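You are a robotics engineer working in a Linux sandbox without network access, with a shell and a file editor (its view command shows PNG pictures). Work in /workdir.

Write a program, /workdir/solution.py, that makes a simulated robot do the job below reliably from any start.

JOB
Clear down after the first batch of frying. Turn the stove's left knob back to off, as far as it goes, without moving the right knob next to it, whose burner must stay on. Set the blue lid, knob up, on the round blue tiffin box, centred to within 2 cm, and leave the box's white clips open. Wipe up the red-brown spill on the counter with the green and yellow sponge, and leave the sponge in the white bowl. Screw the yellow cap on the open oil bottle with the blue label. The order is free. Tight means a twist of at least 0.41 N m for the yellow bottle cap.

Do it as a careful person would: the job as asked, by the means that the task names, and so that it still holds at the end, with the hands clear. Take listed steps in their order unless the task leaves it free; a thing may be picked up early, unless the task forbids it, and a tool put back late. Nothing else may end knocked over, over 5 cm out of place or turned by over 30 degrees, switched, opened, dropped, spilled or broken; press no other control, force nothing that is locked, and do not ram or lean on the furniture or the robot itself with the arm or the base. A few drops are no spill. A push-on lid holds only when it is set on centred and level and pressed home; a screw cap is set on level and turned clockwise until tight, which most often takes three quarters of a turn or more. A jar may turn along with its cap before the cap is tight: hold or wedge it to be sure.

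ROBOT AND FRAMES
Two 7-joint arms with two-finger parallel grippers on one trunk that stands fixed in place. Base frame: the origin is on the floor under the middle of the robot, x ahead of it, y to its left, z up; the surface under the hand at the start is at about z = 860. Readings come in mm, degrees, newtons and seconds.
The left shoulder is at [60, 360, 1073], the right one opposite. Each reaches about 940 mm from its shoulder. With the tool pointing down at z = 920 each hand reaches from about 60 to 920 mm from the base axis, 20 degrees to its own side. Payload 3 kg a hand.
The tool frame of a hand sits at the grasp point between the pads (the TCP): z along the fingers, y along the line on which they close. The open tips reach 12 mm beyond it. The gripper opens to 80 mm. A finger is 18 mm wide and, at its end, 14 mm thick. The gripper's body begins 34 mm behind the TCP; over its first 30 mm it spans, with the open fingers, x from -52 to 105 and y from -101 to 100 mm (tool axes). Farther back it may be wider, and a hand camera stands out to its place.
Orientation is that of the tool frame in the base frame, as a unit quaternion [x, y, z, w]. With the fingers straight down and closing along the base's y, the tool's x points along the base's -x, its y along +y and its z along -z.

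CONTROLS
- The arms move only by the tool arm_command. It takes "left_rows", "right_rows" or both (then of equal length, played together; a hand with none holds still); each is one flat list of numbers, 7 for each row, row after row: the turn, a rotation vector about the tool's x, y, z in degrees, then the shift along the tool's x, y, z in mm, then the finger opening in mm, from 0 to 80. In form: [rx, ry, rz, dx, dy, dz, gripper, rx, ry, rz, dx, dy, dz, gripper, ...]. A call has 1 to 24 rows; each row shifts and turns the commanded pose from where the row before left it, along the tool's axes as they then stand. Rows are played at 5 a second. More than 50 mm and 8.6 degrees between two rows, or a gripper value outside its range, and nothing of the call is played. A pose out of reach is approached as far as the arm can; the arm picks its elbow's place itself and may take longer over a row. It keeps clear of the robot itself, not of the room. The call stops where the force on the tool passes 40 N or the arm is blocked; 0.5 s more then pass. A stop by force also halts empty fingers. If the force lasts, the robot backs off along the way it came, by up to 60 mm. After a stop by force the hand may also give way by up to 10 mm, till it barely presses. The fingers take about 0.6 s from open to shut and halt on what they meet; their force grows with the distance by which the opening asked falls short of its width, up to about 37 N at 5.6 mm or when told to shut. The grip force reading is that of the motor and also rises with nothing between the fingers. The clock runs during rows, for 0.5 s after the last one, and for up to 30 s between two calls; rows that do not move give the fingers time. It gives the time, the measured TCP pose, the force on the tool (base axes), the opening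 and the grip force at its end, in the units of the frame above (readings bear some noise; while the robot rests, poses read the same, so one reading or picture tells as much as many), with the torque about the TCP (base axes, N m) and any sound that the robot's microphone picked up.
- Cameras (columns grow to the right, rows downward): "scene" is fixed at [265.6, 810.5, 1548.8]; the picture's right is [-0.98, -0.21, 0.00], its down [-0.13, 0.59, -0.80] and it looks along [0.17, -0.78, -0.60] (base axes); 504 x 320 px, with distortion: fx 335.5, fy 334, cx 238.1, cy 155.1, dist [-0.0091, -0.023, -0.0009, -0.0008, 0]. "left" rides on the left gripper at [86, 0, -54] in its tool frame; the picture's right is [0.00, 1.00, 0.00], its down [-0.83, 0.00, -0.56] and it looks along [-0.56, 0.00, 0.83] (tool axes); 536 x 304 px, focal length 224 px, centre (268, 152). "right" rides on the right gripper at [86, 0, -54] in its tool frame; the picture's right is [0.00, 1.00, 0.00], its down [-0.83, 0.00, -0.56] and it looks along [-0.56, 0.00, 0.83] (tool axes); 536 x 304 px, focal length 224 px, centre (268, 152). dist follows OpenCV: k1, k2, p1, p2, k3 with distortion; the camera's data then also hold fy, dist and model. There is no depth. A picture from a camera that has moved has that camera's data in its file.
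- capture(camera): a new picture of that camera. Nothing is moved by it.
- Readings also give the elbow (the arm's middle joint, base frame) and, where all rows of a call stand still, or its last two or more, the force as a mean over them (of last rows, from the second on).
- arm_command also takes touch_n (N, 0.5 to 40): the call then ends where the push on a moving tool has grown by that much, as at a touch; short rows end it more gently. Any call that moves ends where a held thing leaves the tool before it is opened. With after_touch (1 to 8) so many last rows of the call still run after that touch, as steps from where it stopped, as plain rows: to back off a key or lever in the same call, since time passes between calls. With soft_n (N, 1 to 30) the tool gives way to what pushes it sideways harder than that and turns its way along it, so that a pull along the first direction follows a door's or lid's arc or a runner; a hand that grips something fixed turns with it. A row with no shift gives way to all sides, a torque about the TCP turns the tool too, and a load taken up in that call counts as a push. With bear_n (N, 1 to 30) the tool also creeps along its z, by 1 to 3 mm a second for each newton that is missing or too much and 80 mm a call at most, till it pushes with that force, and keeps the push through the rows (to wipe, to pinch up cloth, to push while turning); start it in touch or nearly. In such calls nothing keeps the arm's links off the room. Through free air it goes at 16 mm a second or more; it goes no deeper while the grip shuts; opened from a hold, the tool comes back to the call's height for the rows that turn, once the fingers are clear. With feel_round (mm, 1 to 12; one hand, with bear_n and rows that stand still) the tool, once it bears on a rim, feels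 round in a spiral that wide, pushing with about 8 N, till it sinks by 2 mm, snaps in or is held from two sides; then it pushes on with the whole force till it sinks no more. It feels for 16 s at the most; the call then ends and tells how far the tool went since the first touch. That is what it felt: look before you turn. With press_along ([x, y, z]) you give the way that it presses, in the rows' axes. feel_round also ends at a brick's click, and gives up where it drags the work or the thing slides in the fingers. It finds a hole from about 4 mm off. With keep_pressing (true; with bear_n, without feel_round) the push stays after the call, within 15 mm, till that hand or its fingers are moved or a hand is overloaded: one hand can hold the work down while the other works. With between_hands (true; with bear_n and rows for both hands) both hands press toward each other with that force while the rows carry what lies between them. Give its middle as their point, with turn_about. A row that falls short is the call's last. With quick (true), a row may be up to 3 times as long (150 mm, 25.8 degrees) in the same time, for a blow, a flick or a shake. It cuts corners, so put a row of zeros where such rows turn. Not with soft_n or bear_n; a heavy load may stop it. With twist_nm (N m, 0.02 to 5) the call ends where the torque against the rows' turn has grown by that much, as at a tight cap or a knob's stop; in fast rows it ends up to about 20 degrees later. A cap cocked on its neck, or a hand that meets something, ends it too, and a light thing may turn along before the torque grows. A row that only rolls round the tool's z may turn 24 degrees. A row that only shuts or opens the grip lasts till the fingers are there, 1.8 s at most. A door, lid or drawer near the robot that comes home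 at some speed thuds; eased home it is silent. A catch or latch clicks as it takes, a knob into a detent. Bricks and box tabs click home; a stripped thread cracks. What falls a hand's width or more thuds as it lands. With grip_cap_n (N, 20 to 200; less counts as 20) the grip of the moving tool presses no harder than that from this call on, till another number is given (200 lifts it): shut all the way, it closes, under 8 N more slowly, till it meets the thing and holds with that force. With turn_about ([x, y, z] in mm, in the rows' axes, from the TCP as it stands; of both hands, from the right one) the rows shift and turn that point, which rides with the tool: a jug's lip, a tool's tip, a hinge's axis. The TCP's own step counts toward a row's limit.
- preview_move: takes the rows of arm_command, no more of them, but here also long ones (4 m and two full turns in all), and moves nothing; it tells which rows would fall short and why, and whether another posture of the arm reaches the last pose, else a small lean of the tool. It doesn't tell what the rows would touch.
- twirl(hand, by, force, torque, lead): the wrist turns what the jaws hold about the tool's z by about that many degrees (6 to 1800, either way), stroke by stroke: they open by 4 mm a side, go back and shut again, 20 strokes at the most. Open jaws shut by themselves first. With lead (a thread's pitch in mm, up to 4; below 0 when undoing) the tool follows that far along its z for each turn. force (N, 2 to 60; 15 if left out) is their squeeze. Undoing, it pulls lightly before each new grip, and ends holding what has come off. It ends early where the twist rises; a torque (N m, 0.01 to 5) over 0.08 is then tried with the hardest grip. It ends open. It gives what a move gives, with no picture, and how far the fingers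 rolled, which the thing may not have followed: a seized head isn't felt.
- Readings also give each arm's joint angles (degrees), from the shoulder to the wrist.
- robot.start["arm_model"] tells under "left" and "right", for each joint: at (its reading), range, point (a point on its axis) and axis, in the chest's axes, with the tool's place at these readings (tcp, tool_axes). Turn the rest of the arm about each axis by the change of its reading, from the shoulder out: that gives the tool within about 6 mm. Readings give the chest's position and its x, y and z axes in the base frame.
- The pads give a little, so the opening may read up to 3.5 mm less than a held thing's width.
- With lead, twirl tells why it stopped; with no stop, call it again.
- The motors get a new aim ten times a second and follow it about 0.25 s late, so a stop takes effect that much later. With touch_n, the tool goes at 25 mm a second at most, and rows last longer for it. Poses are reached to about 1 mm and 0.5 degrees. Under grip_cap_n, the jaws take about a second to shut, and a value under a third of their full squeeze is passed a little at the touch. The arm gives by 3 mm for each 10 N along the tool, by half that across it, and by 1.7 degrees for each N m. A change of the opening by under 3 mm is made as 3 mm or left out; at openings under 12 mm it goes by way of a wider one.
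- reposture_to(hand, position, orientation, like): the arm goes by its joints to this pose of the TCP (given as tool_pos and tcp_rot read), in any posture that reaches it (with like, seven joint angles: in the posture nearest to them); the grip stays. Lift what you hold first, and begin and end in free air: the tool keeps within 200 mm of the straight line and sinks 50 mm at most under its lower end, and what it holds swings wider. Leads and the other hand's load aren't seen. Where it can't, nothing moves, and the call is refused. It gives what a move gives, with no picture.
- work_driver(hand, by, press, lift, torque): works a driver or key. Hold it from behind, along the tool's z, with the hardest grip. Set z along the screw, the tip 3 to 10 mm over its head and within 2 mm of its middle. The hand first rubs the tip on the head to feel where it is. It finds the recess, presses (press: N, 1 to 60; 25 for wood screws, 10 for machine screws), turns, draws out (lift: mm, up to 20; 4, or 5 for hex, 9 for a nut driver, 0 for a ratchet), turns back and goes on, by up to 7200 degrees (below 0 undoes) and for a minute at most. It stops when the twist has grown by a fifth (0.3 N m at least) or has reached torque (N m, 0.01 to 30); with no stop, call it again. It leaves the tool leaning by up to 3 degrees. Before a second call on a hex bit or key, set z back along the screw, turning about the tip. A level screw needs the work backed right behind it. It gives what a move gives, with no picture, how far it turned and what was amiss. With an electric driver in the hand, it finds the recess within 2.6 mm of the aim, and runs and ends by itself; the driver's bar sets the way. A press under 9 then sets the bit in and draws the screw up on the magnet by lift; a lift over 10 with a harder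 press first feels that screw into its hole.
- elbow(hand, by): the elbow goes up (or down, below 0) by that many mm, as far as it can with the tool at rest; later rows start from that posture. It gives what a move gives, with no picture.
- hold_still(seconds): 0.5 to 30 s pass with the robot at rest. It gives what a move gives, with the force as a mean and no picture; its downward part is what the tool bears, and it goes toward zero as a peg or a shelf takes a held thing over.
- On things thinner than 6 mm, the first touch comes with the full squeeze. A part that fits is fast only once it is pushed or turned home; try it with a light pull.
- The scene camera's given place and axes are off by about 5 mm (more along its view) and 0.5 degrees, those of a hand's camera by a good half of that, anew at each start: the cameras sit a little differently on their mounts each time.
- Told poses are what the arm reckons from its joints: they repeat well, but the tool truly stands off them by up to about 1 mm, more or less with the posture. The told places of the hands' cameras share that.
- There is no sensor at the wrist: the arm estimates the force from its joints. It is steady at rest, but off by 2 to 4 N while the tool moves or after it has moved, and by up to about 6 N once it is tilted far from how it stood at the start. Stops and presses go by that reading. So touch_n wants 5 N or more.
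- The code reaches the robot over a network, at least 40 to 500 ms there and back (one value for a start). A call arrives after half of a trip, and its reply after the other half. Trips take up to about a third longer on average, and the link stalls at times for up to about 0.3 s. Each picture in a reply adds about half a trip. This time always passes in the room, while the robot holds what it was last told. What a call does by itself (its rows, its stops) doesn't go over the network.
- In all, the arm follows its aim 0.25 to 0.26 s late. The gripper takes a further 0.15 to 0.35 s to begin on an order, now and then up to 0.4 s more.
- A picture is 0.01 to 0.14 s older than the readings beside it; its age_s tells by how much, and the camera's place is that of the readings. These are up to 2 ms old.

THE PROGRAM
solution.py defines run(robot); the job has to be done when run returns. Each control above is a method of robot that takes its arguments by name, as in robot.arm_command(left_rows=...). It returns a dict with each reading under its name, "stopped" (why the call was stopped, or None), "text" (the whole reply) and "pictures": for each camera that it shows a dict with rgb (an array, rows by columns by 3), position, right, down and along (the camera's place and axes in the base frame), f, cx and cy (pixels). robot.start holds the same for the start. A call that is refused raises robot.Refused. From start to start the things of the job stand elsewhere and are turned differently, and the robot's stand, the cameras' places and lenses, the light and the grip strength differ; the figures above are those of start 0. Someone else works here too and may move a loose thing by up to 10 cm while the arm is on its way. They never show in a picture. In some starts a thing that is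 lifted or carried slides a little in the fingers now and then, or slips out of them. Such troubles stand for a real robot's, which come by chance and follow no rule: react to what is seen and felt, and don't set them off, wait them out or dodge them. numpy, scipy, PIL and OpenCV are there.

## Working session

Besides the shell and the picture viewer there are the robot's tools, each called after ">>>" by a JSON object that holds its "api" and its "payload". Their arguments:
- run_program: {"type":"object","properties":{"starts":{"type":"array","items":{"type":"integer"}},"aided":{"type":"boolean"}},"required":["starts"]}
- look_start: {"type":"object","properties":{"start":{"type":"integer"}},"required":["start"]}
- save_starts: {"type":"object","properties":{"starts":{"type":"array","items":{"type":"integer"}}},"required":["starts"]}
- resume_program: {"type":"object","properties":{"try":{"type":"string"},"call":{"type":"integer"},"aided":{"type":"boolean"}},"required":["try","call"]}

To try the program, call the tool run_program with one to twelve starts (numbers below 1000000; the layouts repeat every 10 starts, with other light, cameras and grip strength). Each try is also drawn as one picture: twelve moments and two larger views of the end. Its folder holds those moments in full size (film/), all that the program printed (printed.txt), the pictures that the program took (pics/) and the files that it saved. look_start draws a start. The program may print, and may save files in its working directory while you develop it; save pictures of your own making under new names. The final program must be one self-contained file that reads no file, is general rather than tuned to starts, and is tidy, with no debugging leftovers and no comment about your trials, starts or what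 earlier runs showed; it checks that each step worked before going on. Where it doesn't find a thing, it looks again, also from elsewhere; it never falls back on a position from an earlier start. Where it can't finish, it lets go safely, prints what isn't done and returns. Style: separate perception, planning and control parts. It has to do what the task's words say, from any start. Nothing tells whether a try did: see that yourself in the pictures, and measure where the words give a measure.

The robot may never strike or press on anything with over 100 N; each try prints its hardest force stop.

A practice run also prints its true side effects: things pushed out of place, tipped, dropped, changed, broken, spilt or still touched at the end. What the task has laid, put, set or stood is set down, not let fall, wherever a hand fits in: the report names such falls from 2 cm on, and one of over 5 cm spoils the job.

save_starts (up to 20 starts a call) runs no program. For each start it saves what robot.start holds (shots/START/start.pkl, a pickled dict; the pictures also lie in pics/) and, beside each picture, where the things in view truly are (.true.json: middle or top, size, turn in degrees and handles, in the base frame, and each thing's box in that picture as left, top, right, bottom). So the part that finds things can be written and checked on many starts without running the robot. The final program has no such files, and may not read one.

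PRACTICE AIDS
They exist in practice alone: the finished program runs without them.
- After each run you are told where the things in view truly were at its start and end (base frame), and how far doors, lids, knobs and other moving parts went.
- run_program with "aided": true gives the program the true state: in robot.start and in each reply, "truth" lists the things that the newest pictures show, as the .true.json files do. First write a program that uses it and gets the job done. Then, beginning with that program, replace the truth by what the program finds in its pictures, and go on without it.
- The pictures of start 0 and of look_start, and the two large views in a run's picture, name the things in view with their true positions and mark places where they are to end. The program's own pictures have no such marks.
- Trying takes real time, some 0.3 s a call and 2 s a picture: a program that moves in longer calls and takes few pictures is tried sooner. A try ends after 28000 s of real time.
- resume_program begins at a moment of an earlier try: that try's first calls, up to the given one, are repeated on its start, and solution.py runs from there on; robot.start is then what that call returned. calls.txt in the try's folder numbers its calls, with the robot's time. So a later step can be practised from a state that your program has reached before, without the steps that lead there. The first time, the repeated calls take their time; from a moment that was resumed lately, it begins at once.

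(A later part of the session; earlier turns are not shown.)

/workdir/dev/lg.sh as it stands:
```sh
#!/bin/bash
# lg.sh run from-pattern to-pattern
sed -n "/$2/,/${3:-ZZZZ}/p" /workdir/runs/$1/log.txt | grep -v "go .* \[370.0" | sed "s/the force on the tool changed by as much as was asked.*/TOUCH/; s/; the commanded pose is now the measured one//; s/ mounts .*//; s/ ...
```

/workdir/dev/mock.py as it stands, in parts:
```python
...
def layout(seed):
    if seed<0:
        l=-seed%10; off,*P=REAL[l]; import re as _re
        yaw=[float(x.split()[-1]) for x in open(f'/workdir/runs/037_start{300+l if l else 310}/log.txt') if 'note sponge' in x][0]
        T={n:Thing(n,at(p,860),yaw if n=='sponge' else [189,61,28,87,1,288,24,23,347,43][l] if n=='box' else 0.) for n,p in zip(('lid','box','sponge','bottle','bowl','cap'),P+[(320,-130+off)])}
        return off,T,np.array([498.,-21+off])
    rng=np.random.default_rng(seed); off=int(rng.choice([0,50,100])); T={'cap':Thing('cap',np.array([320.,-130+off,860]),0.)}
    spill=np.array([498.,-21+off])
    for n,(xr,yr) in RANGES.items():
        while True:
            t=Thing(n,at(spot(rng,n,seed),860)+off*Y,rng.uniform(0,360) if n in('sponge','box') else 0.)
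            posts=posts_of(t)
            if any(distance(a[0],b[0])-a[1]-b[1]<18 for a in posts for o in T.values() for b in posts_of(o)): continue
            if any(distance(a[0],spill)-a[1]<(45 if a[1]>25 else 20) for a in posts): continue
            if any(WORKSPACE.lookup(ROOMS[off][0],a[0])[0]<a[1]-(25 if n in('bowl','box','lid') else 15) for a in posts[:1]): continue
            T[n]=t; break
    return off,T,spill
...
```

>>> {"api": "run_program", "payload": {"starts": [504,514]}}

```text
start 504: the program ran to its end; ended at 390 s after 190 calls; force stops 0; side effects: none; picture: runs/053_start504/film.png
truly, at the start (base frame, mm): left stove knob middle [934.0, 5.0, 906.0], turned to 90.0 degrees (shut 0.0, open 170.0); tiffin lid middle [349.0, 285.0, 879.0], turned -93.0 degrees; blue tiffin box middle [568.0, 132.0, 903.0], turned -4.0 degrees; sponge middle [275.0, 72.0, 876.0]; mixing bowl top [397.0, -372.0, 868.0], turned 93.0 degrees; blue oil bottle middle [454.0, -218.0, 961.0], turned -115.0 degrees; right stove knob middle [934.0, -85.0, 906.0], turned to 90.0 degrees (shut 0.0, open 170.0); back tiffin clip middle [512.0, 214.0, 906.0], turned to 100.0 degrees (shut 0.0, open 100.0); front tiffin clip middle [513.0, 49.0, 906.0], turned to 100.0 degrees (shut 0.0, open 100.0); side tiffin clip middle [668.0, 133.0, 906.0], turned to 100.0 degrees (shut 0.0, open 100.0); cereal bowl middle [397.0, -372.0, 894.0], turned 93.0 degrees; kadai pan middle [674.0, -240.0, 908.0], turned -90.0 degrees; mustard cup middle [602.0, -401.0, 885.0], turned -90.0 degrees; cumin cup middle [562.0, -450.0, 885.0], turned -90.0 degrees
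truly, at the end (base frame, mm): left stove knob middle [934.0, 5.0, 906.0], turned to -0.0 degrees (shut 0.0, open 170.0); tiffin lid middle [569.0, 131.0, 960.0], turned -132.0 degrees; blue tiffin box middle [568.0, 132.0, 903.0], turned -4.0 degrees; sponge middle [396.0, -372.0, 901.0]; mixing bowl top [397.0, -372.0, 868.0], turned 93.0 degrees; blue oil bottle middle [453.0, -216.0, 961.0], turned -120.0 degrees; right stove knob middle [934.0, -85.0, 906.0], turned to 90.0 degrees (shut 0.0, open 170.0); yellow bottle cap middle [453.0, -216.0, 1057.0], turned -79.0 degrees; cereal bowl middle [397.0, -372.0, 894.0], turned 93.0 degrees; back tiffin clip middle [512.0, 214.0, 906.0], turned to 100.0 degrees (shut 0.0, open 100.0)
truly, parts that move: left stove knob turns from 0 (shut) to 170 (open) degrees: 90 at the start, -0 to 90 on the way, -0 at the end; right stove knob turns from 0 (shut) to 170 (open) degrees: 90 at the start, 90 to 90 on the way, 90 at the end; back tiffin clip turns from 0 (shut) to 100 (open) degrees: 100 at the start, 100 to 100 on the way, 100 at the end; front tiffin clip turns from 0 (shut) to 100 (open) degrees: 100 at the start, 100 to 100 on the way, 100 at the end; side tiffin clip turns from 0 (shut) to 100 (open) degrees: 100 at the start, 100 to 100 on the way, 100 at the end; left counter cupboard door turns from 0 (shut) to 108 (open) degrees: 0 at the start, 0 to 0 on the way, 0 at the end; top counter unit drawer slides from 0 (shut) to 475 (open) mm: 0 at the start, 0 to 0 on the way, 0 at the end
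Done: calibrate the hand cameras.
Done: turn the left knob off.
Done: wipe up the spill.
Done: leave the sponge in the bowl.
Done: screw the cap on the oil bottle.
Done: put back what was in the way.
Done: set the lid on the box.
calls 190 cpu 68

start 514: the program ran to its end; ended at 368 s after 182 calls; force stops 0; side effects: none; picture: runs/053_start514/film.png
truly, at the start (base frame, mm): left stove knob middle [934.0, 5.0, 906.0], turned to 90.0 degrees (shut 0.0, open 170.0); tiffin lid middle [349.0, 285.0, 879.0], turned -93.0 degrees; blue tiffin box middle [568.0, 132.0, 903.0], turned -4.0 degrees; sponge middle [275.0, 72.0, 876.0]; mixing bowl top [397.0, -372.0, 868.0], turned 93.0 degrees; blue oil bottle middle [454.0, -218.0, 961.0], turned -115.0 degrees; right stove knob middle [934.0, -85.0, 906.0], turned to 90.0 degrees (shut 0.0, open 170.0); side tiffin clip middle [668.0, 133.0, 906.0], turned to 100.0 degrees (shut 0.0, open 100.0); back tiffin clip middle [512.0, 214.0, 906.0], turned to 100.0 degrees (shut 0.0, open 100.0); kadai pan middle [674.0, -240.0, 908.0], turned -90.0 degrees; mustard cup middle [602.0, -401.0, 885.0], turned -90.0 degrees; coriander cup middle [663.0, -411.0, 885.0], turned -90.0 degrees; spice spoon middle [687.0, -481.0, 907.0], turned -110.0 degrees; cumin cup middle [562.0, -450.0, 885.0], turned -90.0 degrees; front tiffin clip middle [513.0, 49.0, 906.0], turned to 100.0 degrees (shut 0.0, open 100.0); chilli cup middle [624.0, -459.0, 885.0], turned -90.0 degrees
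truly, at the end (base frame, mm): left stove knob middle [934.0, 5.0, 906.0], turned to -0.0 degrees (shut 0.0, open 170.0); tiffin lid middle [569.0, 131.0, 960.0], turned -93.0 degrees; blue tiffin box middle [568.0, 132.0, 903.0], turned -4.0 degrees; sponge middle [397.0, -372.0, 901.0]; mixing bowl top [397.0, -372.0, 868.0], turned 93.0 degrees; blue oil bottle middle [453.0, -216.0, 961.0], turned -120.0 degrees; right stove knob middle [934.0, -85.0, 906.0], turned to 90.0 degrees (shut 0.0, open 170.0); yellow bottle cap middle [453.0, -216.0, 1057.0], turned -91.0 degrees; cereal bowl middle [397.0, -372.0, 894.0], turned 93.0 degrees; back tiffin clip middle [512.0, 214.0, 906.0], turned to 100.0 degrees (shut 0.0, open 100.0)
truly, parts that move: left stove knob turns from 0 (shut) to 170 (open) degrees: 90 at the start, -0 to 90 on the way, -0 at the end; right stove knob turns from 0 (shut) to 170 (open) degrees: 90 at the start, 90 to 90 on the way, 90 at the end; side tiffin clip turns from 0 (shut) to 100 (open) degrees: 100 at the start, 100 to 100 on the way, 100 at the end; back tiffin clip turns from 0 (shut) to 100 (open) degrees: 100 at the start, 100 to 100 on the way, 100 at the end; front tiffin clip turns from 0 (shut) to 100 (open) degrees: 100 at the start, 100 to 100 on the way, 100 at the end; left counter cupboard door turns from 0 (shut) to 108 (open) degrees: 0 at the start, 0 to 0 on the way, 0 at the end; top counter unit drawer slides from 0 (shut) to 475 (open) mm: 0 at the start, 0 to 0 on the way, 0 at the end
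Done: calibrate the hand cameras.
Done: turn the left knob off.
Done: wipe up the spill.
Done: leave the sponge in the bowl.
Done: screw the cap on the oil bottle.
Done: put back what was in the way.
Done: set the lid on the box.
calls 182 cpu 63
```

```bash
cd /workdir && cp solution_052.py solution.py && W=190 dev/lg.sh 053_start504 "= turn" "= put back" | grep -v "shot\|note" | cut -c1-190
```

```text
===== turn the left knob off after call 34
   go left merit 28 [690,200,1125.4] yaw 0 tilt 25 [15,4,0,113,-10,38,21]
37 t65 repos l n0  [690,199.8,1125.3] gap 80.1 0.1 F [0,0,2] q [12,4,2,112,-10,39,21] 
   go left merit 28 [690,40,1125.4] yaw 0 tilt 25 [28,15,0,97,-16,46,38]
39 t66 repos l n0  [689.8,39,1124.7] gap 80.1 0.0 F [1,1,2] q [27,15,1,97,-17,46,38] 
   match_panel (0.62,array([945.        ,  6.        ,906.35431939]))
   match_panel (0.6,array([946.        ,  5.5       ,904.85431939]))
   go left merit 22 [910.3,36.5,904.7] yaw 0 tilt 42 [43,33,-25,83,-9,27,34]
41 t74 repos l n0  [811.1,42.3,1105] gap 80.1 0.0 F [0,0,2] q [43,33,-24,83,-9,27,34] 
42 t74 l n1 {'grip_cap_n': 200.0} [811.1,42.4,1105.1] gap 80.1 0.0 F [0,-0,1] q [43,33,-24,83,-10,27,34] 
43 t76 l n6  [811,42.2,968.7] gap 80.1 0.0 F [1,1,2] q [43,44,-25,88,-10,13,40] 
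   match_panel (0.65,array([945.        ,  6.        ,905.85431939]))
   bar_angle 33.0
45 t80 l n9  [891.1,53.7,909.2] gap 80.1 0.0 F [1,-0,2] q [31,63,-18,59,-7,20,34] 
46 t86 l n24 {'touch_n': 6.0} [904,53.5,908.4] gap 80.1 0.0 F [-1,0,2] q [29,67,-17,51,-6,23,33] 
47 t87 l n16 {'touch_n': 6.0} [904.2,53.4,908.8] gap 79.8 0.0 F [0,0,2] q [29,67,-17,51,-6,23,33] stopped in row 4 (left hand): TOUCH
48 t88 l n2  [899.2,52.7,908.8] gap 80.1 0.0 F [2,0,2] q [30,66,-18,54,-6,22,34] 
49 t90 l n3  [899.2,66,919.3] gap 80.1 0.0 F [1,0,1] q [30,63,-18,58,-6,21,33] 
50 t91 l n5 {'touch_n': 10} [907.5,67.3,918.9] gap 80.1 0.1 F [0,0,2] q [29,66,-17,53,-6,23,32] 
51 t94 l n12 {'touch_n': 18} [907.4,37.7,919.9] gap 80.1 0.0 F [2,1,1] q [29,70,-17,44,-6,28,34] 
52 t98 l n23 {'touch_n': 14} [906.8,35.5,909.7] gap 80.1 0.0 F [-4,-0,5] q [29,72,-17,42,-5,28,33] stopped in row 19 (left hand): TOUCH
53 t102 l n12  [889.8,37.8,919.8] gap 80.1 0.1 F [2,-1,1] q [32,64,-18,57,-7,22,35] 
54 t104 l n7  [811,42.3,967.5] gap 80.1 0.0 F [2,1,0] q [43,44,-25,88,-11,13,40] 
   match_panel (0.65,array([944.        ,  6.        ,906.35431939]))
   bar_angle 120.0
===== wipe up the spill after call 55
56 t106 l n1  [811.3,42.4,967.4] gap 80.1 0.1 F [1,0,0] q [43,44,-25,87,-11,13,40] 
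57 t107 l n4  [811,41.8,1124.8] gap 80.1 0.0 F [2,-0,0] q [42,32,-23,81,-10,29,34] 
58 t110 repos l n0  [369.8,310.2,1290] gap 80.1 0.1 F [1,-1,1] q [7,-32,0,116,1,108,8] 
   find_spill [500.62 -20.64]
   find_stains (1792,[498.7,-21.4])
   go right merit 27 [277,70.8,884.4] yaw 76 tilt 0 [63,-13,0,125,0,68,-13]
63 t134 repos r n0  [276.8,71.2,1125.1] gap 80.1 0.1 F [0,1,-0] q [61,-13,2,125,0,67,-13] 
65 t136 r n7  [275.3,71.9,964.1] gap 80.1 0.0 F [0,-0,-2] q [59,-2,3,138,0,43,-12] 
67 t138 r n2  [274.5,72.1,915.9] gap 80.1 0.2 F [-1,1,1] q [59,3,4,140,0,36,-12] 
68 t139 r n1  [275.9,72.6,916.7] gap 80.1 0.0 F [-1,1,0] q [59,3,4,140,0,36,-13] 
70 t141 r n1  [275.3,72.9,917.1] gap 80.1 0.0 F [-2,-0,0] q [59,3,4,140,0,36,-13] 
71 t142 r n1  [274,74.1,915.9] gap 80.1 0.1 F [0,0,2] q [59,3,4,140,0,36,-12] 
72 t144 r n8 {'touch_n': 10} [275,73.8,884] gap 80.1 0.0 F [-0,1,0] q [59,7,4,140,0,31,-12] 
73 t147 r n1 {'grip_cap_n': 25.0} [274.6,74,884.7] gap 34.2 9.2 F [1,2,1] q [59,7,4,140,0,31,-12] stopped in row 1 (right hand): the held thing left the tool
74 t149 r n4  [274.4,73.7,929.4] gap 39.2 7.0 F [0,1,0] q [58,1,5,140,0,38,-12] 
   go right merit -8 [493.9,-30.5,884.7] yaw 75 tilt 0 [31,10,5,128,-1,41,-37]
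76 t156 r n14  [494,-35.3,929.6] gap 33.3 9.2 F [-0,0,-1] q [42,10,-5,128,1,41,-39] 
77 t158 r n5  [493.9,-30.4,892.8] gap 33.3 9.0 F [0,1,-1] q [42,14,-5,128,2,36,-39] 
78 t159 r n4 {'touch_n': 10} [493.9,-29.6,884] gap 33.6 9.7 F [-0,1,2] q [44,16,-7,128,3,35,-40] 
79 t161 r n8 {'bear_n': 6.0} [494.2,-29.9,880.9] gap 33.6 10.2 F [-1,0,6] q [44,16,-7,128,3,35,-40] 
80 t163 r n4  [518.4,-36.7,890.2] gap 33.3 8.8 F [-0,-0,0] q [42,17,-7,124,3,38,-42] 
81 t164 r n4 {'touch_n': 10} [519,-35.3,884.5] gap 33.6 9.8 F [0,0,3] q [42,18,-7,124,3,37,-42] 
82 t166 r n8 {'bear_n': 6.0} [519,-34.5,882.4] gap 33.6 10.4 F [-1,-1,6] q [42,18,-7,124,3,36,-42] 
83 t168 r n5  [473.3,-25.6,890.2] gap 33.3 9.7 F [0,-0,-2] q [45,13,-6,130,2,36,-38] 
84 t170 r n4 {'touch_n': 10} [474.2,-25.3,884.6] gap 33.6 9.7 F [1,0,3] q [45,14,-6,131,2,34,-37] 
85 t172 r n8 {'bear_n': 6.0} [474.9,-24.7,881.2] gap 33.6 10.6 F [-0,-1,5] q [45,14,-6,130,2,34,-37] 
86 t173 r n3  [492.7,-31.2,890.4] gap 33.3 8.8 F [0,0,-0] q [43,15,-6,128,2,36,-39] 
87 t174 r n4 {'touch_n': 10} [494.3,-30.5,884.2] gap 33.6 9.8 F [-1,0,3] q [43,15,-6,128,2,35,-39] 
88 t176 r n8 {'bear_n': 6.0} [494.6,-30,881.6] gap 33.6 10.2 F [-0,-0,5] q [43,16,-6,128,2,35,-39] 
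89 t178 r n3  [478.2,-26.2,890.2] gap 33.3 8.8 F [0,0,-0] q [44,13,-5,130,2,35,-37] 
90 t179 r n4 {'touch_n': 10} [478.9,-25.7,883.9] gap 33.6 9.7 F [1,0,5] q [44,14,-5,130,2,35,-38] 
91 t181 r n8 {'bear_n': 6.0} [478.8,-25.2,882.3] gap 33.6 10.8 F [0,0,4] q [44,14,-5,130,2,34,-38] 
92 t183 r n5  [524.5,-35.9,890.5] gap 33.3 9.5 F [0,0,0] q [40,18,-6,123,3,38,-42] 
93 t184 r n4 {'touch_n': 10} [524.3,-35,884.4] gap 33.6 9.6 F [-0,-1,4] q [40,18,-5,123,3,37,-42] 
94 t187 r n8 {'bear_n': 6.0} [524.1,-34.8,882] gap 33.6 10.3 F [1,-0,5] q [40,19,-5,123,3,37,-42] 
95 t190 r n13 {'bear_n': 6.0} [494.8,-49.4,880.8] gap 33.6 9.8 F [2,2,4] q [40,14,-5,130,2,34,-41] 
96 t194 r n19 {'bear_n': 6.0} [474.6,-46.9,879.9] gap 33.6 9.6 F [3,0,6] q [40,13,-3,133,1,33,-38] 
97 t198 r n16 {'bear_n': 6.0} [492.8,-31.3,879.2] gap 33.6 9.8 F [4,-1,6] q [39,16,-2,128,1,35,-38] 
98 t199 r n3  [492.9,-35,889.9] gap 33.3 9.0 F [-1,1,-1] q [39,14,-2,129,0,36,-38] 
99 t200 r n3  [494.1,-35.5,930.5] gap 33.3 8.7 F [0,0,-0] q [38,10,-2,128,1,41,-39] 
100 t203 r n10  [495,-45.2,1141.5] gap 33.3 8.9 F [-0,1,-1] q [37,-4,-1,113,0,70,-39] 
102 t205 r n5  [519,46.7,1141.4] gap 33.3 9.2 F [-0,1,-0] q [39,9,2,96,0,74,-33] 
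   find_stains (0,'')
===== leave the sponge in the bowl after call 103
   go right merit 28 [396,-370.8,901.2] yaw 75 tilt 0 [-3,-32,2,162,1,50,-78]
104 t211 r n24  [395.4,-371.4,995] gap 33.3 8.6 F [-1,1,0] q [21,-35,-25,161,-17,52,-63] 
107 t214 r n5  [395.6,-370.4,925] gap 33.3 8.7 F [-0,1,-0] q [22,-24,-28,166,-17,37,-64] 
108 t216 r n10 {'touch_n': 6.0} [395.5,-370.9,900.2] gap 33.6 9.0 F [-0,0,2] q [23,-19,-29,166,-17,31,-65] 
109 t217 r n1 {'grip_cap_n': 200.0} [395.5,-370.9,898.9] gap 72.5 0.1 F [-1,1,0] q [23,-18,-29,166,-17,31,-65] 
110 t219 r n4  [395.5,-371.3,959.8] gap 72.5 0.1 F [-1,-1,-0] q [21,-30,-26,164,-17,45,-64] 
111 t220 r n3  [394.8,-371.6,1039.5] gap 72.5 0.0 F [1,-1,-2] q [20,-39,-22,157,-15,60,-64] 
   lies_in_bowl True
===== screw the cap on the oil bottle after call 112
113 t222 r n3  [394.3,-371.5,1126.3] gap 72.5 0.1 F [0,1,1] q [22,-43,-20,147,-13,75,-63] 
114 t224 repos r n0  [369.9,-309.6,1290.5] gap 72.5 0.2 F [-0,-1,0] q [7,-32,0,115,1,108,8] 
   go right merit 28 [320.5,-130.4,874.9] yaw 0 tilt 0 [41,-38,0,146,0,72,41]
117 t228 repos r n0  [320.8,-130.2,1125.2] gap 72.5 0.0 F [0,1,0] q [39,-38,1,146,1,72,40] 
119 t231 r n7  [320.2,-129.8,954.6] gap 56.6 0.0 F [-1,0,0] q [38,-24,3,163,2,41,40] 
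121 t232 r n2  [319.5,-129.6,906.7] gap 56.6 0.0 F [0,-0,-0] q [38,-16,3,165,2,31,40] 
123 t234 r n1  [320.6,-129.5,907] gap 56.6 0.1 F [1,-1,0] q [38,-16,3,165,2,31,39] 
124 t236 r n8 {'touch_n': 10} [320.6,-129.3,874.9] gap 56.6 0.0 F [1,1,-0] q [37,-9,4,165,2,24,40] 
125 t238 r n1 {'grip_cap_n': 25.0} [320.6,-129.3,874.9] gap 32.5 23.9 F [1,1,-0] q [37,-9,4,165,2,24,40] 
126 t239 r n4  [320.3,-129,919.1] gap 32.5 23.9 F [0,1,-1] q [38,-18,4,164,2,34,39] 
   go right merit 28 [400,-330,1165.4] yaw -0 tilt 0 [0,-39,4,141,2,78,2]
127 t244 r n20  [399.6,-330.2,1165.2] gap 32.5 24.1 F [-0,3,-1] q [26,-41,-16,141,-10,79,15] 
   go left merit 26 [451.2,-211.6,963.9] yaw 105 tilt 85 [64,-11,-15,131,131,33,37]
128 t248 repos l n0  [425.1,-115.6,1185.4] gap 80.1 0.0 F [2,0,-0] q [60,-10,-11,131,131,34,38] 
130 t251 l n9  [426.9,-117.9,972.8] gap 80.1 0.1 F [2,1,0] q [60,12,-15,137,145,60,19] 
132 t252 l n2  [438.5,-157.8,968.8] gap 80.1 0.1 F [1,3,1] q [61,17,-13,130,147,58,20] 
134 t254 l n2  [444.9,-182.8,966.6] gap 80.1 0.0 F [2,3,1] q [61,20,-12,125,149,56,20] 
135 t256 l n8 {'touch_n': 10} [453.1,-213.5,963.9] gap 80.1 0.0 F [1,3,1] q [61,25,-11,119,150,54,21] 
136 t258 l n1 {'grip_cap_n': 200.0} [453,-213.5,964.2] gap 58.5 36.5 F [0,2,1] q [61,24,-11,119,150,54,21] 
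   go right merit 28 [455.1,-219,1077.4] yaw -0 tilt 0 [37,-25,-16,136,-7,68,26]
137 t260 r n8  [455.3,-218.3,1117.3] gap 32.5 24.1 F [0,1,-0] q [31,-24,-10,136,-4,67,23] 
   check_load True [0.1,0,14.5] -> [-1.2,0,15.4] 
139 t262 r n3  [453.4,-219.2,1090] gap 32.5 24.4 F [0,1,1] q [31,-23,-10,140,-4,63,23] 
140 t267 r n24 {'touch_n': 6.0} [453.9,-218.7,1066.9] gap 31.9 23.2 F [0,2,-0] q [30,-22,-10,142,-4,59,23] 
141 t268 r n6 {'touch_n': 6.0} [454.1,-218.5,1066.9] gap 32.2 22.9 F [-0,1,-0] q [30,-22,-10,142,-4,59,23] stopped in row 4 (right hand): TOUCH
142 t270 r n1 {'grip_cap_n': 200.0} [453.9,-219.5,1067.1] gap 48.2 0.1 F [1,0,-1] q [30,-22,-10,142,-4,59,23] 
143 t270 r n1  [455,-219.6,1065.7] gap 48.2 0.0 F [0,1,-0] q [30,-22,-10,142,-4,59,23] 
144 t271 r n1  [455.2,-218.1,1065.9] gap 48.2 0.0 F [1,1,-1] q [30,-22,-10,142,-4,59,23] 
145 t318 twirl r n0 {'by': 720,'force': 20,'lead': 3.5,'torque': 0.65} [453.5,-218.1,1063] gap 49.8 0.1 F [0,0,0] q [23,-22,-3,142,-1,58,-9] fingers rolled: 365.0;strokes: 5;stopped: the twi
146 t320 r n1 {'grip_cap_n': 200.0} [453.5,-218.1,1063] gap 59.9 0.1 F [0,0,0] q [23,-22,-3,142,-1,58,-9] 
147 t321 r n4  [453.1,-218.2,1123] gap 59.9 0.0 F [0,0,-1] q [23,-24,-3,136,0,68,-9] 
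148 t322 l n1 {'grip_cap_n': 200.0} [452.8,-213.8,964.2] gap 69.7 0.1 F [1,0,1] q [61,24,-11,119,150,54,21] 
149 t324 l n1 {'grip_cap_n': 200.0} [452.8,-213.8,964.3] gap 79.8 0.1 F [1,1,0] q [61,24,-11,119,150,54,21] 
===== put back what was in the way after call 149
```

```bash
cd /workdir && cat > solution.py <<'E'
def run(robot):
    print(robot.start["stopped"])
    print("\n".join(l for l in robot.start["text"].split("\n") if l.startswith(("right_", "t:")) or not l.startswith(("left_", "chest"))))
E
```

```text
(no output)
```

>>> {"api": "resume_program", "payload": {"try": "052_start504", "call": 80}}

```text
start 504: the program ran to its end; ended at 185 s after 0 calls; force stops 1, the hardest at 40 N; side effects: sponge is still touched; sponge was laid on the spill, not wiped over it; picture: runs/054_start504/film.png
truly, at the start (base frame, mm): left stove knob middle [934.0, 5.0, 906.0], turned to 90.0 degrees (shut 0.0, open 170.0); tiffin lid middle [349.0, 285.0, 879.0], turned -93.0 degrees; blue tiffin box middle [568.0, 132.0, 903.0], turned -4.0 degrees; sponge middle [275.0, 72.0, 876.0]; mixing bowl top [397.0, -372.0, 868.0], turned 93.0 degrees; blue oil bottle middle [454.0, -218.0, 961.0], turned -115.0 degrees; right stove knob middle [934.0, -85.0, 906.0], turned to 90.0 degrees (shut 0.0, open 170.0); back tiffin clip middle [512.0, 214.0, 906.0], turned to 100.0 degrees (shut 0.0, open 100.0); front tiffin clip middle [513.0, 49.0, 906.0], turned to 100.0 degrees (shut 0.0, open 100.0); side tiffin clip middle [668.0, 133.0, 906.0], turned to 100.0 degrees (shut 0.0, open 100.0); cereal bowl middle [397.0, -372.0, 894.0], turned 93.0 degrees; kadai pan middle [674.0, -240.0, 908.0], turned -90.0 degrees; mustard cup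 middle [602.0, -401.0, 885.0], turned -90.0 degrees; cumin cup middle [562.0, -450.0, 885.0], turned -90.0 degrees
truly, at the end (base frame, mm): left stove knob middle [934.0, 5.0, 906.0], turned to -0.0 degrees (shut 0.0, open 170.0); tiffin lid middle [349.0, 285.0, 879.0], turned -93.0 degrees; blue tiffin box middle [568.0, 132.0, 903.0], turned -4.0 degrees; sponge middle [479.0, -27.0, 876.0]; mixing bowl top [397.0, -372.0, 868.0], turned 93.0 degrees; blue oil bottle middle [454.0, -218.0, 961.0], turned -115.0 degrees; right stove knob middle [934.0, -85.0, 906.0], turned to 90.0 degrees (shut 0.0, open 170.0); front tiffin clip middle [513.0, 49.0, 906.0], turned to 100.0 degrees (shut 0.0, open 100.0); yellow bottle cap middle [320.0, -130.0, 868.0], turned -90.0 degrees; back tiffin clip middle [512.0, 214.0, 906.0], turned to 100.0 degrees (shut 0.0, open 100.0); side tiffin clip middle [668.0, 133.0, 906.0], turned to 100.0 degrees (shut 0.0, open 100.0); kadai pan middle [674.0, -240.0, 908.0], turned -90.0 degrees; blue work mat middle [734.0, -183.0, 861.0], turned -90.0 degrees; bag of flour middle [461.0, 84.0, 568.0], turned -90.0 degrees; cereal bowl middle [397.0, -372.0, 894.0], turned 93.0 degrees; mustard cup middle [602.0, -401.0, 885.0], turned -90.0 degrees
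truly, parts that move: left stove knob turns from 0 (shut) to 170 (open) degrees: 90 at the start, -0 to 90 on the way, -0 at the end; right stove knob turns from 0 (shut) to 170 (open) degrees: 90 at the start, 90 to 90 on the way, 90 at the end; back tiffin clip turns from 0 (shut) to 100 (open) degrees: 100 at the start, 100 to 100 on the way, 100 at the end; front tiffin clip turns from 0 (shut) to 100 (open) degrees: 100 at the start, 100 to 100 on the way, 100 at the end; side tiffin clip turns from 0 (shut) to 100 (open) degrees: 100 at the start, 100 to 100 on the way, 100 at the end
None
t: 185.3
right_tool_pos: [479.6, -26.5, 882.9]
right_tcp_rot: [-0.705, 0.709, 0.002, -0.001]
right_wrist_force: [-0.5, 0.2, 4.7]
right_mean force: [0.19, 0.12, 4.96]
right_wrist_torque: [0.01, -0.16, -0.02]
right_finger_gap: 33.9
right_finger_force: 10.2
right_joint angles: [45.1, 15.0, -6.5, 130.2, 3.2, 35.1, -53.5]
right_elbow: [180.0, -253.1, 1357.1]
right joints allow a turn about the tool's z of: [210.0, -200.0]
stops so far: 1, the hardest at 40 N
```

>>> {"api": "resume_program", "payload": {"try": "052_start504", "call": 52}}

```text
start 504: the program ran to its end; ended at 106 s after 0 calls; force stops 1, the hardest at 40 N; side effects: sponge was laid on the spill, not wiped over it; picture: runs/055_start504/film.png
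truly, at the start (base frame, mm): left stove knob middle [934.0, 5.0, 906.0], turned to 90.0 degrees (shut 0.0, open 170.0); tiffin lid middle [349.0, 285.0, 879.0], turned -93.0 degrees; blue tiffin box middle [568.0, 132.0, 903.0], turned -4.0 degrees; sponge middle [275.0, 72.0, 876.0]; mixing bowl top [397.0, -372.0, 868.0], turned 93.0 degrees; blue oil bottle middle [454.0, -218.0, 961.0], turned -115.0 degrees; right stove knob middle [934.0, -85.0, 906.0], turned to 90.0 degrees (shut 0.0, open 170.0); back tiffin clip middle [512.0, 214.0, 906.0], turned to 100.0 degrees (shut 0.0, open 100.0); front tiffin clip middle [513.0, 49.0, 906.0], turned to 100.0 degrees (shut 0.0, open 100.0); side tiffin clip middle [668.0, 133.0, 906.0], turned to 100.0 degrees (shut 0.0, open 100.0); cereal bowl middle [397.0, -372.0, 894.0], turned 93.0 degrees; kadai pan middle [674.0, -240.0, 908.0], turned -90.0 degrees; mustard cup middle [602.0, -401.0, 885.0], turned -90.0 degrees; cumin cup middle [562.0, -450.0, 885.0], turned -90.0 degrees
truly, at the end (base frame, mm): left stove knob middle [934.0, 5.0, 906.0], turned to -0.0 degrees (shut 0.0, open 170.0); tiffin lid middle [349.0, 285.0, 879.0], turned -93.0 degrees; blue tiffin box middle [568.0, 132.0, 903.0], turned -4.0 degrees; sponge middle [275.0, 72.0, 876.0]; mixing bowl top [397.0, -372.0, 868.0], turned 93.0 degrees; blue oil bottle middle [454.0, -218.0, 961.0], turned -115.0 degrees; right stove knob middle [934.0, -85.0, 906.0], turned to 90.0 degrees (shut 0.0, open 170.0); left pan support middle [1078.0, 165.0, 952.0], turned -90.0 degrees; side tiffin clip middle [668.0, 133.0, 906.0], turned to 100.0 degrees (shut 0.0, open 100.0); blue work mat middle [734.0, -183.0, 861.0], turned -90.0 degrees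; white salt jar middle [879.0, -256.0, 917.0], turned -90.0 degrees; salt jar lid middle [879.0, -256.0, 967.0], turned -90.0 degrees; lime middle [850.0, 360.0, 883.0], turned -90.0 degrees; black tawa pan middle [1054.0, -201.0, 993.0], turned 75.0 degrees; lime middle [925.0, 370.0, 883.0], turned -30.0 degrees; right pan support middle [1065.0, -260.0, 952.0], turned -90.0 degrees
truly, parts that move: left stove knob turns from 0 (shut) to 170 (open) degrees: 90 at the start, -0 to 90 on the way, -0 at the end; right stove knob turns from 0 (shut) to 170 (open) degrees: 90 at the start, 90 to 90 on the way, 90 at the end; back tiffin clip turns from 0 (shut) to 100 (open) degrees: 100 at the start, 100 to 100 on the way, 100 at the end; front tiffin clip turns from 0 (shut) to 100 (open) degrees: 100 at the start, 100 to 100 on the way, 100 at the end; side tiffin clip turns from 0 (shut) to 100 (open) degrees: 100 at the start, 100 to 100 on the way, 100 at the end
stopped in row 17 (left hand): the force on the tool passed its limit at 40 N (the readings are from after the stop); the commanded pose is now the measured one
t: 106.0
right_tool_pos: [369.9, -310.0, 1291.4]
right_tcp_rot: [-0.002, 0.994, -0.001, -0.106]
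right_wrist_force: [0.0, 1.2, 0.0]
right_wrist_torque: [-0.1, -0.01, 0.13]
right_finger_gap: 80.1
right_finger_force: 0.1
right_joint angles: [7.0, -32.4, 0.6, 115.5, 1.9, 109.1, 7.8]
right_elbow: [-38.9, -371.0, 1384.0]
left joints allow a turn about the tool's z of: [260.0, -90.0]
stops so far: 1, the hardest at 40 N
stopped in row 17 (left hand): the force on the tool passed its limit at 40 N (the readings are from after the stop); the commanded pose is now the measured one
```

```bash
cd /workdir && cp solution_052.py solution.py && grep -H "'touch_n': 14" runs/0{3,4,5}*/log.txt | sed "s/the force on the tool changed by as much as was asked/TOUCH/; s/; the commanded pose is now the measured one//; s/runs\///; s/\/log.txt//; s/arm_c l//; s/{'touch_n': 14}//; s/gap [0-9. ]*F/F/; s/q \[[^]]*\]//" | cut -c1-190 | tail -70; grep -l "passed its limit" runs/*/log.txt
```

```text
032_start114:52 t113  n22  [907.1, 37.4, 909.9] F [1.0, -1.0, 0.0]  stopped in row 14 (left hand): TOUCH; the commanded pose now lies on the row's line, as far along as t
032_start116:52 t99  n22  [904.9, 133.8, 908.6] F [-4.0, -1.0, 2.0]  stopped in row 22 (left hand): TOUCH; the commanded pose now lies on the row's line, as far along as t
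032_start124:52 t109  n22  [907.7, 35.0, 908.8] F [-2.0, -1.0, 2.0]  stopped in row 20 (left hand): TOUCH; the commanded pose now lies on the row's line, as far along as t
032_start136:51 t94  n22  [906.6, 136.2, 910.4] F [0.0, -2.0, 3.0]  stopped in row 20 (left hand): TOUCH; the commanded pose now lies on the row's line, as far along as t
032_start4:53 t98  n22  [906.4, 35.6, 908.9] F [-2.0, -2.0, 5.0]  stopped in row 21 (left hand): TOUCH; the commanded pose now lies on the row's line, as far along as t
033_start200:51 t93  n22  [905.9, 35.9, 908.5] F [-2.0, 1.0, 2.0]  stopped in row 20 (left hand): TOUCH; the commanded pose now lies on the row's line, as far along as t
033_start201:54 t107  n22  [906.4, 84.3, 909.1] F [-2.0, -2.0, 2.0]  stopped in row 22 (left hand): TOUCH; the commanded pose now lies on the row's line, as far along as t
033_start202:55 t100  n22  [906.0, 113.9, 909.3] F [-4.0, -2.0, 5.0]  stopped in row 22 (left hand): TOUCH; the commanded pose now lies on the row's line, as far along as t
033_start203:51 t100  n22  [908.3, 136.4, 907.8] F [-4.0, -3.0, 2.0]  stopped in row 22 (left hand): TOUCH; the commanded pose now lies on the row's line, as far along as t
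033_start204:52 t94  n22  [906.1, 35.3, 908.7] F [-2.0, -4.0, 1.0]  stopped in row 22 (left hand): TOUCH; the commanded pose now lies on the row's line, as far along as t
033_start205:53 t100  n22  [906.2, 85.6, 909.4] F [-5.0, -1.0, 2.0]  stopped in row 21 (left hand): TOUCH; the commanded pose now lies on the row's line, as far along as t
033_start206:52 t116  n22  [905.8, 136.8, 909.6] F [-5.0, -0.0, 4.0]  stopped in row 22 (left hand): TOUCH; the commanded pose now lies on the row's line, as far along as t
033_start207:53 t93  n22  [905.7, 137.3, 909.3] F [-3.0, -1.0, 0.0]  stopped in row 20 (left hand): TOUCH; the commanded pose now lies on the row's line, as far along as t
033_start208:52 t98  n22  [907.0, 135.7, 910.5] F [-3.0, 3.0, 3.0]  stopped in row 20 (left hand): TOUCH; the commanded pose now lies on the row's line, as far along as t
033_start209:57 t99  n23  [906.1, 133.9, 909.9] F [-4.0, -4.0, 2.0]  stopped in row 21 (left hand): TOUCH; the commanded pose now lies on the row's line, as far along as t
033_start210:51 t90  n22  [905.3, 36.7, 908.6] F [-2.0, -1.0, 0.0]  stopped in row 19 (left hand): TOUCH; the commanded pose now lies on the row's line, as far along as t
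033_start211:55 t96  n22  [904.9, 86.3, 907.8] F [1.0, -1.0, 2.0]  stopped in row 20 (left hand): TOUCH; the commanded pose now lies on the row's line, as far along as t
037_start208:63 t119  n23  [905.5, 134.7, 908.5] F [-4.0, 2.0, 2.0]  stopped in row 22 (left hand): TOUCH; the commanded pose now lies on the row's line, as far along as t
037_start301:54 t103  n22  [905.5, 86.5, 908.8] F [-6.0, -0.0, 4.0]  stopped in row 22 (left hand): TOUCH; the commanded pose now lies on the row's line, as far along as t
037_start302:54 t98  n22  [905.1, 113.4, 908.9] F [-2.0, 3.0, 4.0]  stopped in row 20 (left hand): TOUCH; the commanded pose now lies on the row's line, as far along as t
037_start303:53 t110  n22  [907.5, 135.8, 907.5] F [-6.0, -5.0, 1.0]  stopped in row 21 (left hand): TOUCH; the commanded pose now lies on the row's line, as far along as t
037_start304:53 t110  n22  [905.6, 34.5, 908.0] F [-3.0, -2.0, 2.0]  stopped in row 22 (left hand): TOUCH; the commanded pose now lies on the row's line, as far along as t
037_start305:52 t94  n22  [905.7, 86.6, 908.2] F [-2.0, -2.0, -0.0]  stopped in row 22 (left hand): TOUCH; the commanded pose now lies on the row's line, as far along as t
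037_start306:53 t107  n22  [906.1, 134.6, 909.4] F [-4.0, -4.0, 4.0]  stopped in row 21 (left hand): TOUCH; the commanded pose now lies on the row's line, as far along as t
037_start307:52 t95  n22  [905.2, 134.9, 907.5] F [-4.0, -2.0, -2.0]  stopped in row 22 (left hand): TOUCH; the commanded pose now lies on the row's line, as far along as t
037_start308:52 t91  n22  [907.3, 136.3, 910.0] F [-2.0, -2.0, 3.0]  stopped in row 16 (left hand): TOUCH; the commanded pose now lies on the row's line, as far along as t
037_start309:56 t93  n22  [905.8, 136.1, 908.4] F [-2.0, -0.0, 2.0]  stopped in row 20 (left hand): TOUCH; the commanded pose now lies on the row's line, as far along as t
037_start310:52 t104  n22  [905.7, 36.3, 908.7] F [-1.0, -3.0, -0.0]  stopped in row 20 (left hand): TOUCH; the commanded pose now lies on the row's line, as far along as t
037_start311:104 t212  n22  [906.4, 82.0, 906.5] F [-4.0, 1.0, 3.0]  stopped in row 19 (left hand): TOUCH; the commanded pose now lies on the row's line, as far along as t
049_start300:94 t205  n22  [907.8, 35.0, 907.4] F [-3.0, -2.0, 1.0]  stopped in row 22 (left hand): TOUCH; the commanded pose now lies on the row's line, as far along as t
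049_start302:96 t221  n22  [905.1, 113.0, 908.6] F [-2.0, 0.0, 4.0]  stopped in row 21 (left hand): TOUCH; the commanded pose now lies on the row's line, as far along as t
049_start305:62 t117  n23  [906.6, 86.4, 909.4] F [-2.0, -1.0, 2.0]  stopped in row 23 (left hand): TOUCH; the commanded pose now lies on the row's line, as far along as t
049_start307:54 t104  n22  [905.4, 135.3, 907.7] F [-4.0, -3.0, -3.0]  stopped in row 22 (left hand): TOUCH; the commanded pose now lies on the row's line, as far along as t
049_start308:75 t142  n22  [906.4, 125.0, 909.5] F [-1.0, -3.0, 3.0]  stopped in row 19 (left hand): TOUCH; the commanded pose now lies on the row's line, as far along as t
051_start303:54 t113  n22  [908.4, 135.5, 908.3] F [-4.0, -4.0, -0.0]  stopped in row 20 (left hand): TOUCH; the commanded pose now lies on the row's line, as far along as t
051_start308:72 t139  n22  [907.0, 137.1, 909.9] F [-1.0, -2.0, 3.0]  stopped in row 19 (left hand): TOUCH; the commanded pose now lies on the row's line, as far along as t
051_start309:78 t145  n22  [905.6, 136.2, 908.2] F [-2.0, -0.0, 1.0]  stopped in row 22 (left hand): TOUCH; the commanded pose now lies on the row's line, as far along as t
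053_start504:52 t98  n23  [906.8, 35.5, 909.7] F [-4.0, -0.0, 5.0]  stopped in row 19 (left hand): TOUCH; the commanded pose now lies on the row's line, as far along as t
053_start514:53 t102  n23  [906.4, 35.5, 908.2] F [-6.0, 1.0, -0.0]  stopped in row 22 (left hand): TOUCH; the commanded pose now lies on the row's line, as far along as t
runs/019_start1/log.txt
runs/019_start2/log.txt
runs/037_start301/log.txt
runs/037_start303/log.txt
runs/037_start305/log.txt
runs/037_start306/log.txt
```

View /workdir/runs/055_start504/film.png

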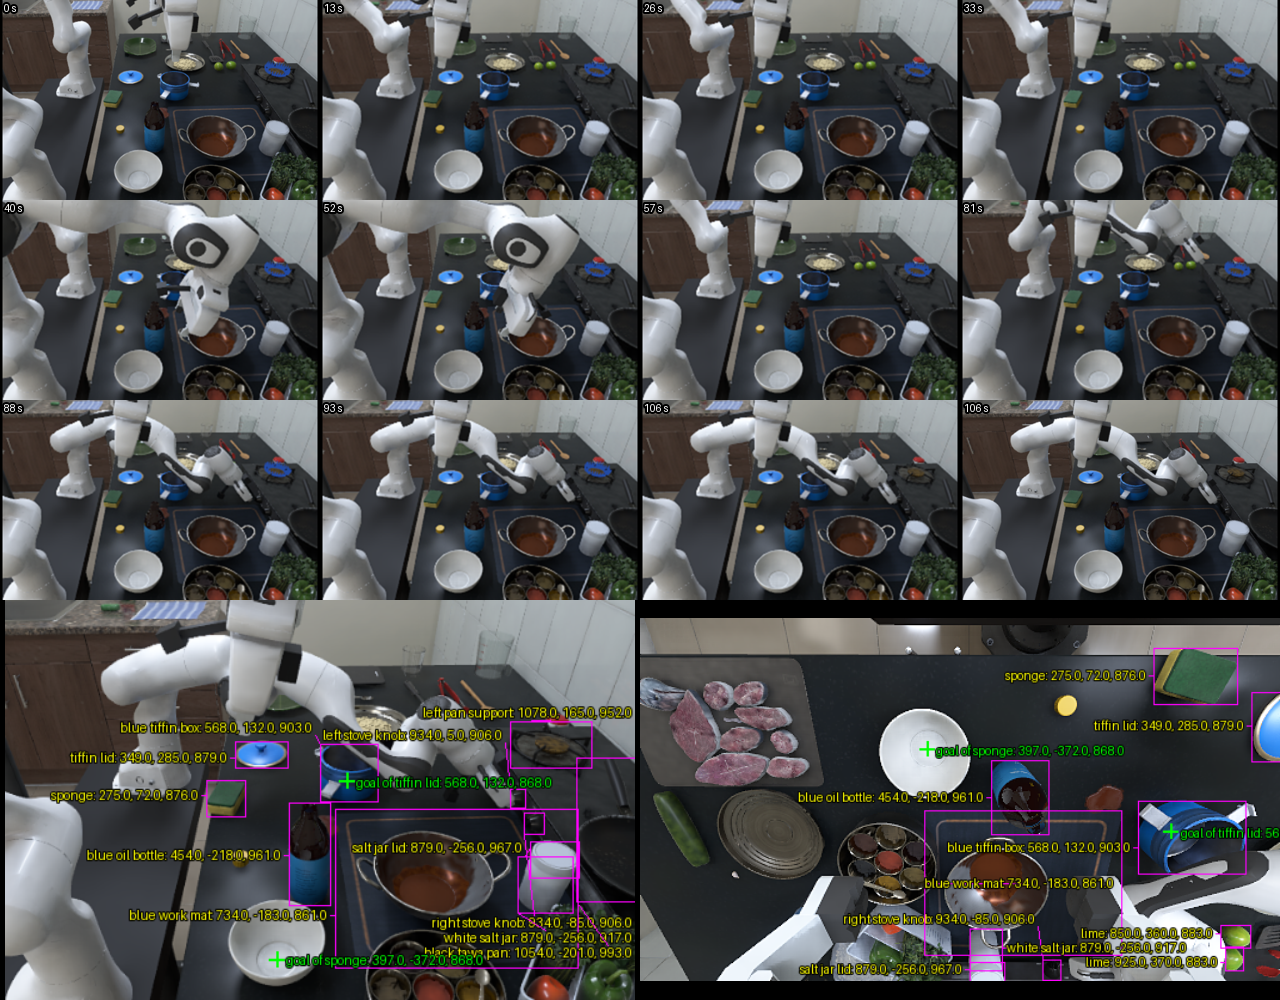

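```bash
cd /workdir && grep -H -B2 "passed its limit" runs/037*/log.txt | sed "s/; the commanded pose is now the measured one//; s/runs\///; s/\/log.txt//" | cut -c1-260; grep -c "'touch_n': 14" runs/*/log.txt | awk -F: '{s+=$2} END {print s}'; grep -n "def sweep_bar" -A22 src/*.py | head -40
```

```text
037_start301-154 t325 arm_c r n1  [313.8, -170.9, 1089.7] gap 32.2 22.5 F [-2.0, 0.0, 1.0] q [1, -50, 30, 153, 23, 74, -5] 
037_start301-155 t329 arm_c r n24 {'touch_n': 6.0} [313.5, -170.1, 1076.8] gap 32.2 22.5 F [0.0, -2.0, 3.0] q [1, -50, 30, 155, 24, 72, -5] stopped in row 17 (right hand): the force on the tool changed by as much as was asked; the commanded pose now lies on th
037_start301:156 t333 arm_c r n4 {'bear_n': 10, 'feel_round': 6} [314.2, -172.8, 1067.6] gap 32.2 22.0 F [-0.0, -1.0, -1.0] q [2, -49, 30, 156, 24, 70, -5] the right tool went since the first touch: [0.6, -2.7, -8.9];stops so far: 1, the hardest at 40 N;stoppe
--
037_start303-52 t105 arm_c l n12 {'touch_n': 18} [909.9, 137.1, 920.7] gap 79.9 0.0 F [-0.0, -2.0, -1.0] q [20, 59, -9, 65, -7, 15, 21] 
037_start303-53 t110 arm_c l n22 {'touch_n': 14} [907.5, 135.8, 907.5] gap 79.9 0.0 F [-6.0, -5.0, 1.0] q [20, 59, -8, 65, -7, 13, 21] stopped in row 21 (left hand): the force on the tool changed by as much as was asked; the commanded pose now lies on the row'
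037_start303:54 t112 arm_c l n12  [908.3, 134.5, 908.3] gap 79.9 0.1 F [-1.0, -3.0, -0.0] q [20, 60, -9, 65, -7, 14, 21] stops so far: 1, the hardest at 40 N;stopped in row 3 (left hand): the force on the tool passed its limit at 40 N (the readings are from af
--
037_start305-51 t89 arm_c l n12 {'touch_n': 18} [907.2, 88.3, 918.8] gap 79.9 0.2 F [-0.0, 2.0, -2.0] q [24, 62, -11, 57, -15, 21, 35] 
037_start305-52 t94 arm_c l n22 {'touch_n': 14} [905.7, 86.6, 908.2] gap 79.9 0.0 F [-2.0, -2.0, -0.0] q [24, 63, -11, 58, -15, 18, 36] stopped in row 22 (left hand): the force on the tool changed by as much as was asked; the commanded pose now lies on the row
037_start305:53 t95 arm_c l n12  [905.8, 86.2, 909.4] gap 79.9 0.0 F [-0.0, -1.0, -1.0] q [24, 63, -11, 58, -15, 19, 35] stops so far: 1, the hardest at 40 N;stopped in row 3 (left hand): the force on the tool passed its limit at 40 N (the readings are from af
--
037_start306-52 t102 arm_c l n12 {'touch_n': 18} [908.0, 136.0, 923.1] gap 79.9 0.0 F [-1.0, -2.0, 1.0] q [21, 58, -10, 65, -14, 17, 31] 
037_start306-53 t107 arm_c l n22 {'touch_n': 14} [906.1, 134.6, 909.4] gap 79.9 0.1 F [-4.0, -4.0, 4.0] q [21, 59, -10, 65, -14, 15, 31] stopped in row 21 (left hand): the force on the tool changed by as much as was asked; the commanded pose now lies on the ro
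037_start306:54 t109 arm_c l n12  [906.5, 132.5, 908.4] gap 79.9 0.0 F [-2.0, -3.0, 1.0] q [21, 59, -10, 65, -14, 15, 31] stops so far: 1, the hardest at 40 N;stopped in row 3 (left hand): the force on the tool passed its limit at 40 N (the readings are from a
67
src/60_steps.py:26:def sweep_bar(arm, knob, R, angle):
src/60_steps.py-27-    """Feels for the front of the bar, then gets a fingertip behind its upper end and pushes that over and down.
src/60_steps.py-28-    Tells whether the knob came up against its stop."""
src/60_steps.py-29-    def place(ahead, right, up):
src/60_steps.py-30-        return knob_pose(knob, R, arm.opening, ahead, right, up)
src/60_steps.py-31-
src/60_steps.py-32-    arm.settle(place(-14, 0, 0), step=12)
src/60_steps.py-33-    if not arm.touch(place(10, 0, 0), 0.6):
src/60_steps.py-34-        return False
src/60_steps.py-35-    front = arm.pose.p[0] - place(0, 0, 0).p[0]
src/60_steps.py-36-    behind_bar = 17.5 * heading(175 - angle)
src/60_steps.py-37-    arm.move(place(front - 5, 0, 0), step=5)
src/60_steps.py-38-    arm.settle(place(front - 5, *behind_bar), step=8)
src/60_steps.py-39-    stopped = False
src/60_steps.py-40-    if not (arm.touch(place(front + 3.5, *behind_bar), 2, force=10) or arm.touch(place(front + 3.5, 15, 10), 2.5, force=18)):
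src/60_steps.py-41-        end = place(front + 3.5, 15, -12)
src/60_steps.py-42-        stopped = arm.touch(end, 1.0, force=14) or distance(arm.pose.p, end.p) > 4
src/60_steps.py-43-    # Drawn back along the knob's axis, the finger cannot drag the bar off its stop.
src/60_steps.py-44-    arm.play([shifted(arm.aim, -8 * X), shifted(arm.aim, 10 * Z - 18 * X)], 2)
src/60_steps.py-45-    return stopped
src/60_steps.py-46-
src/60_steps.py-47-
src/60_steps.py-48-def turn_knob_off(worker):
```

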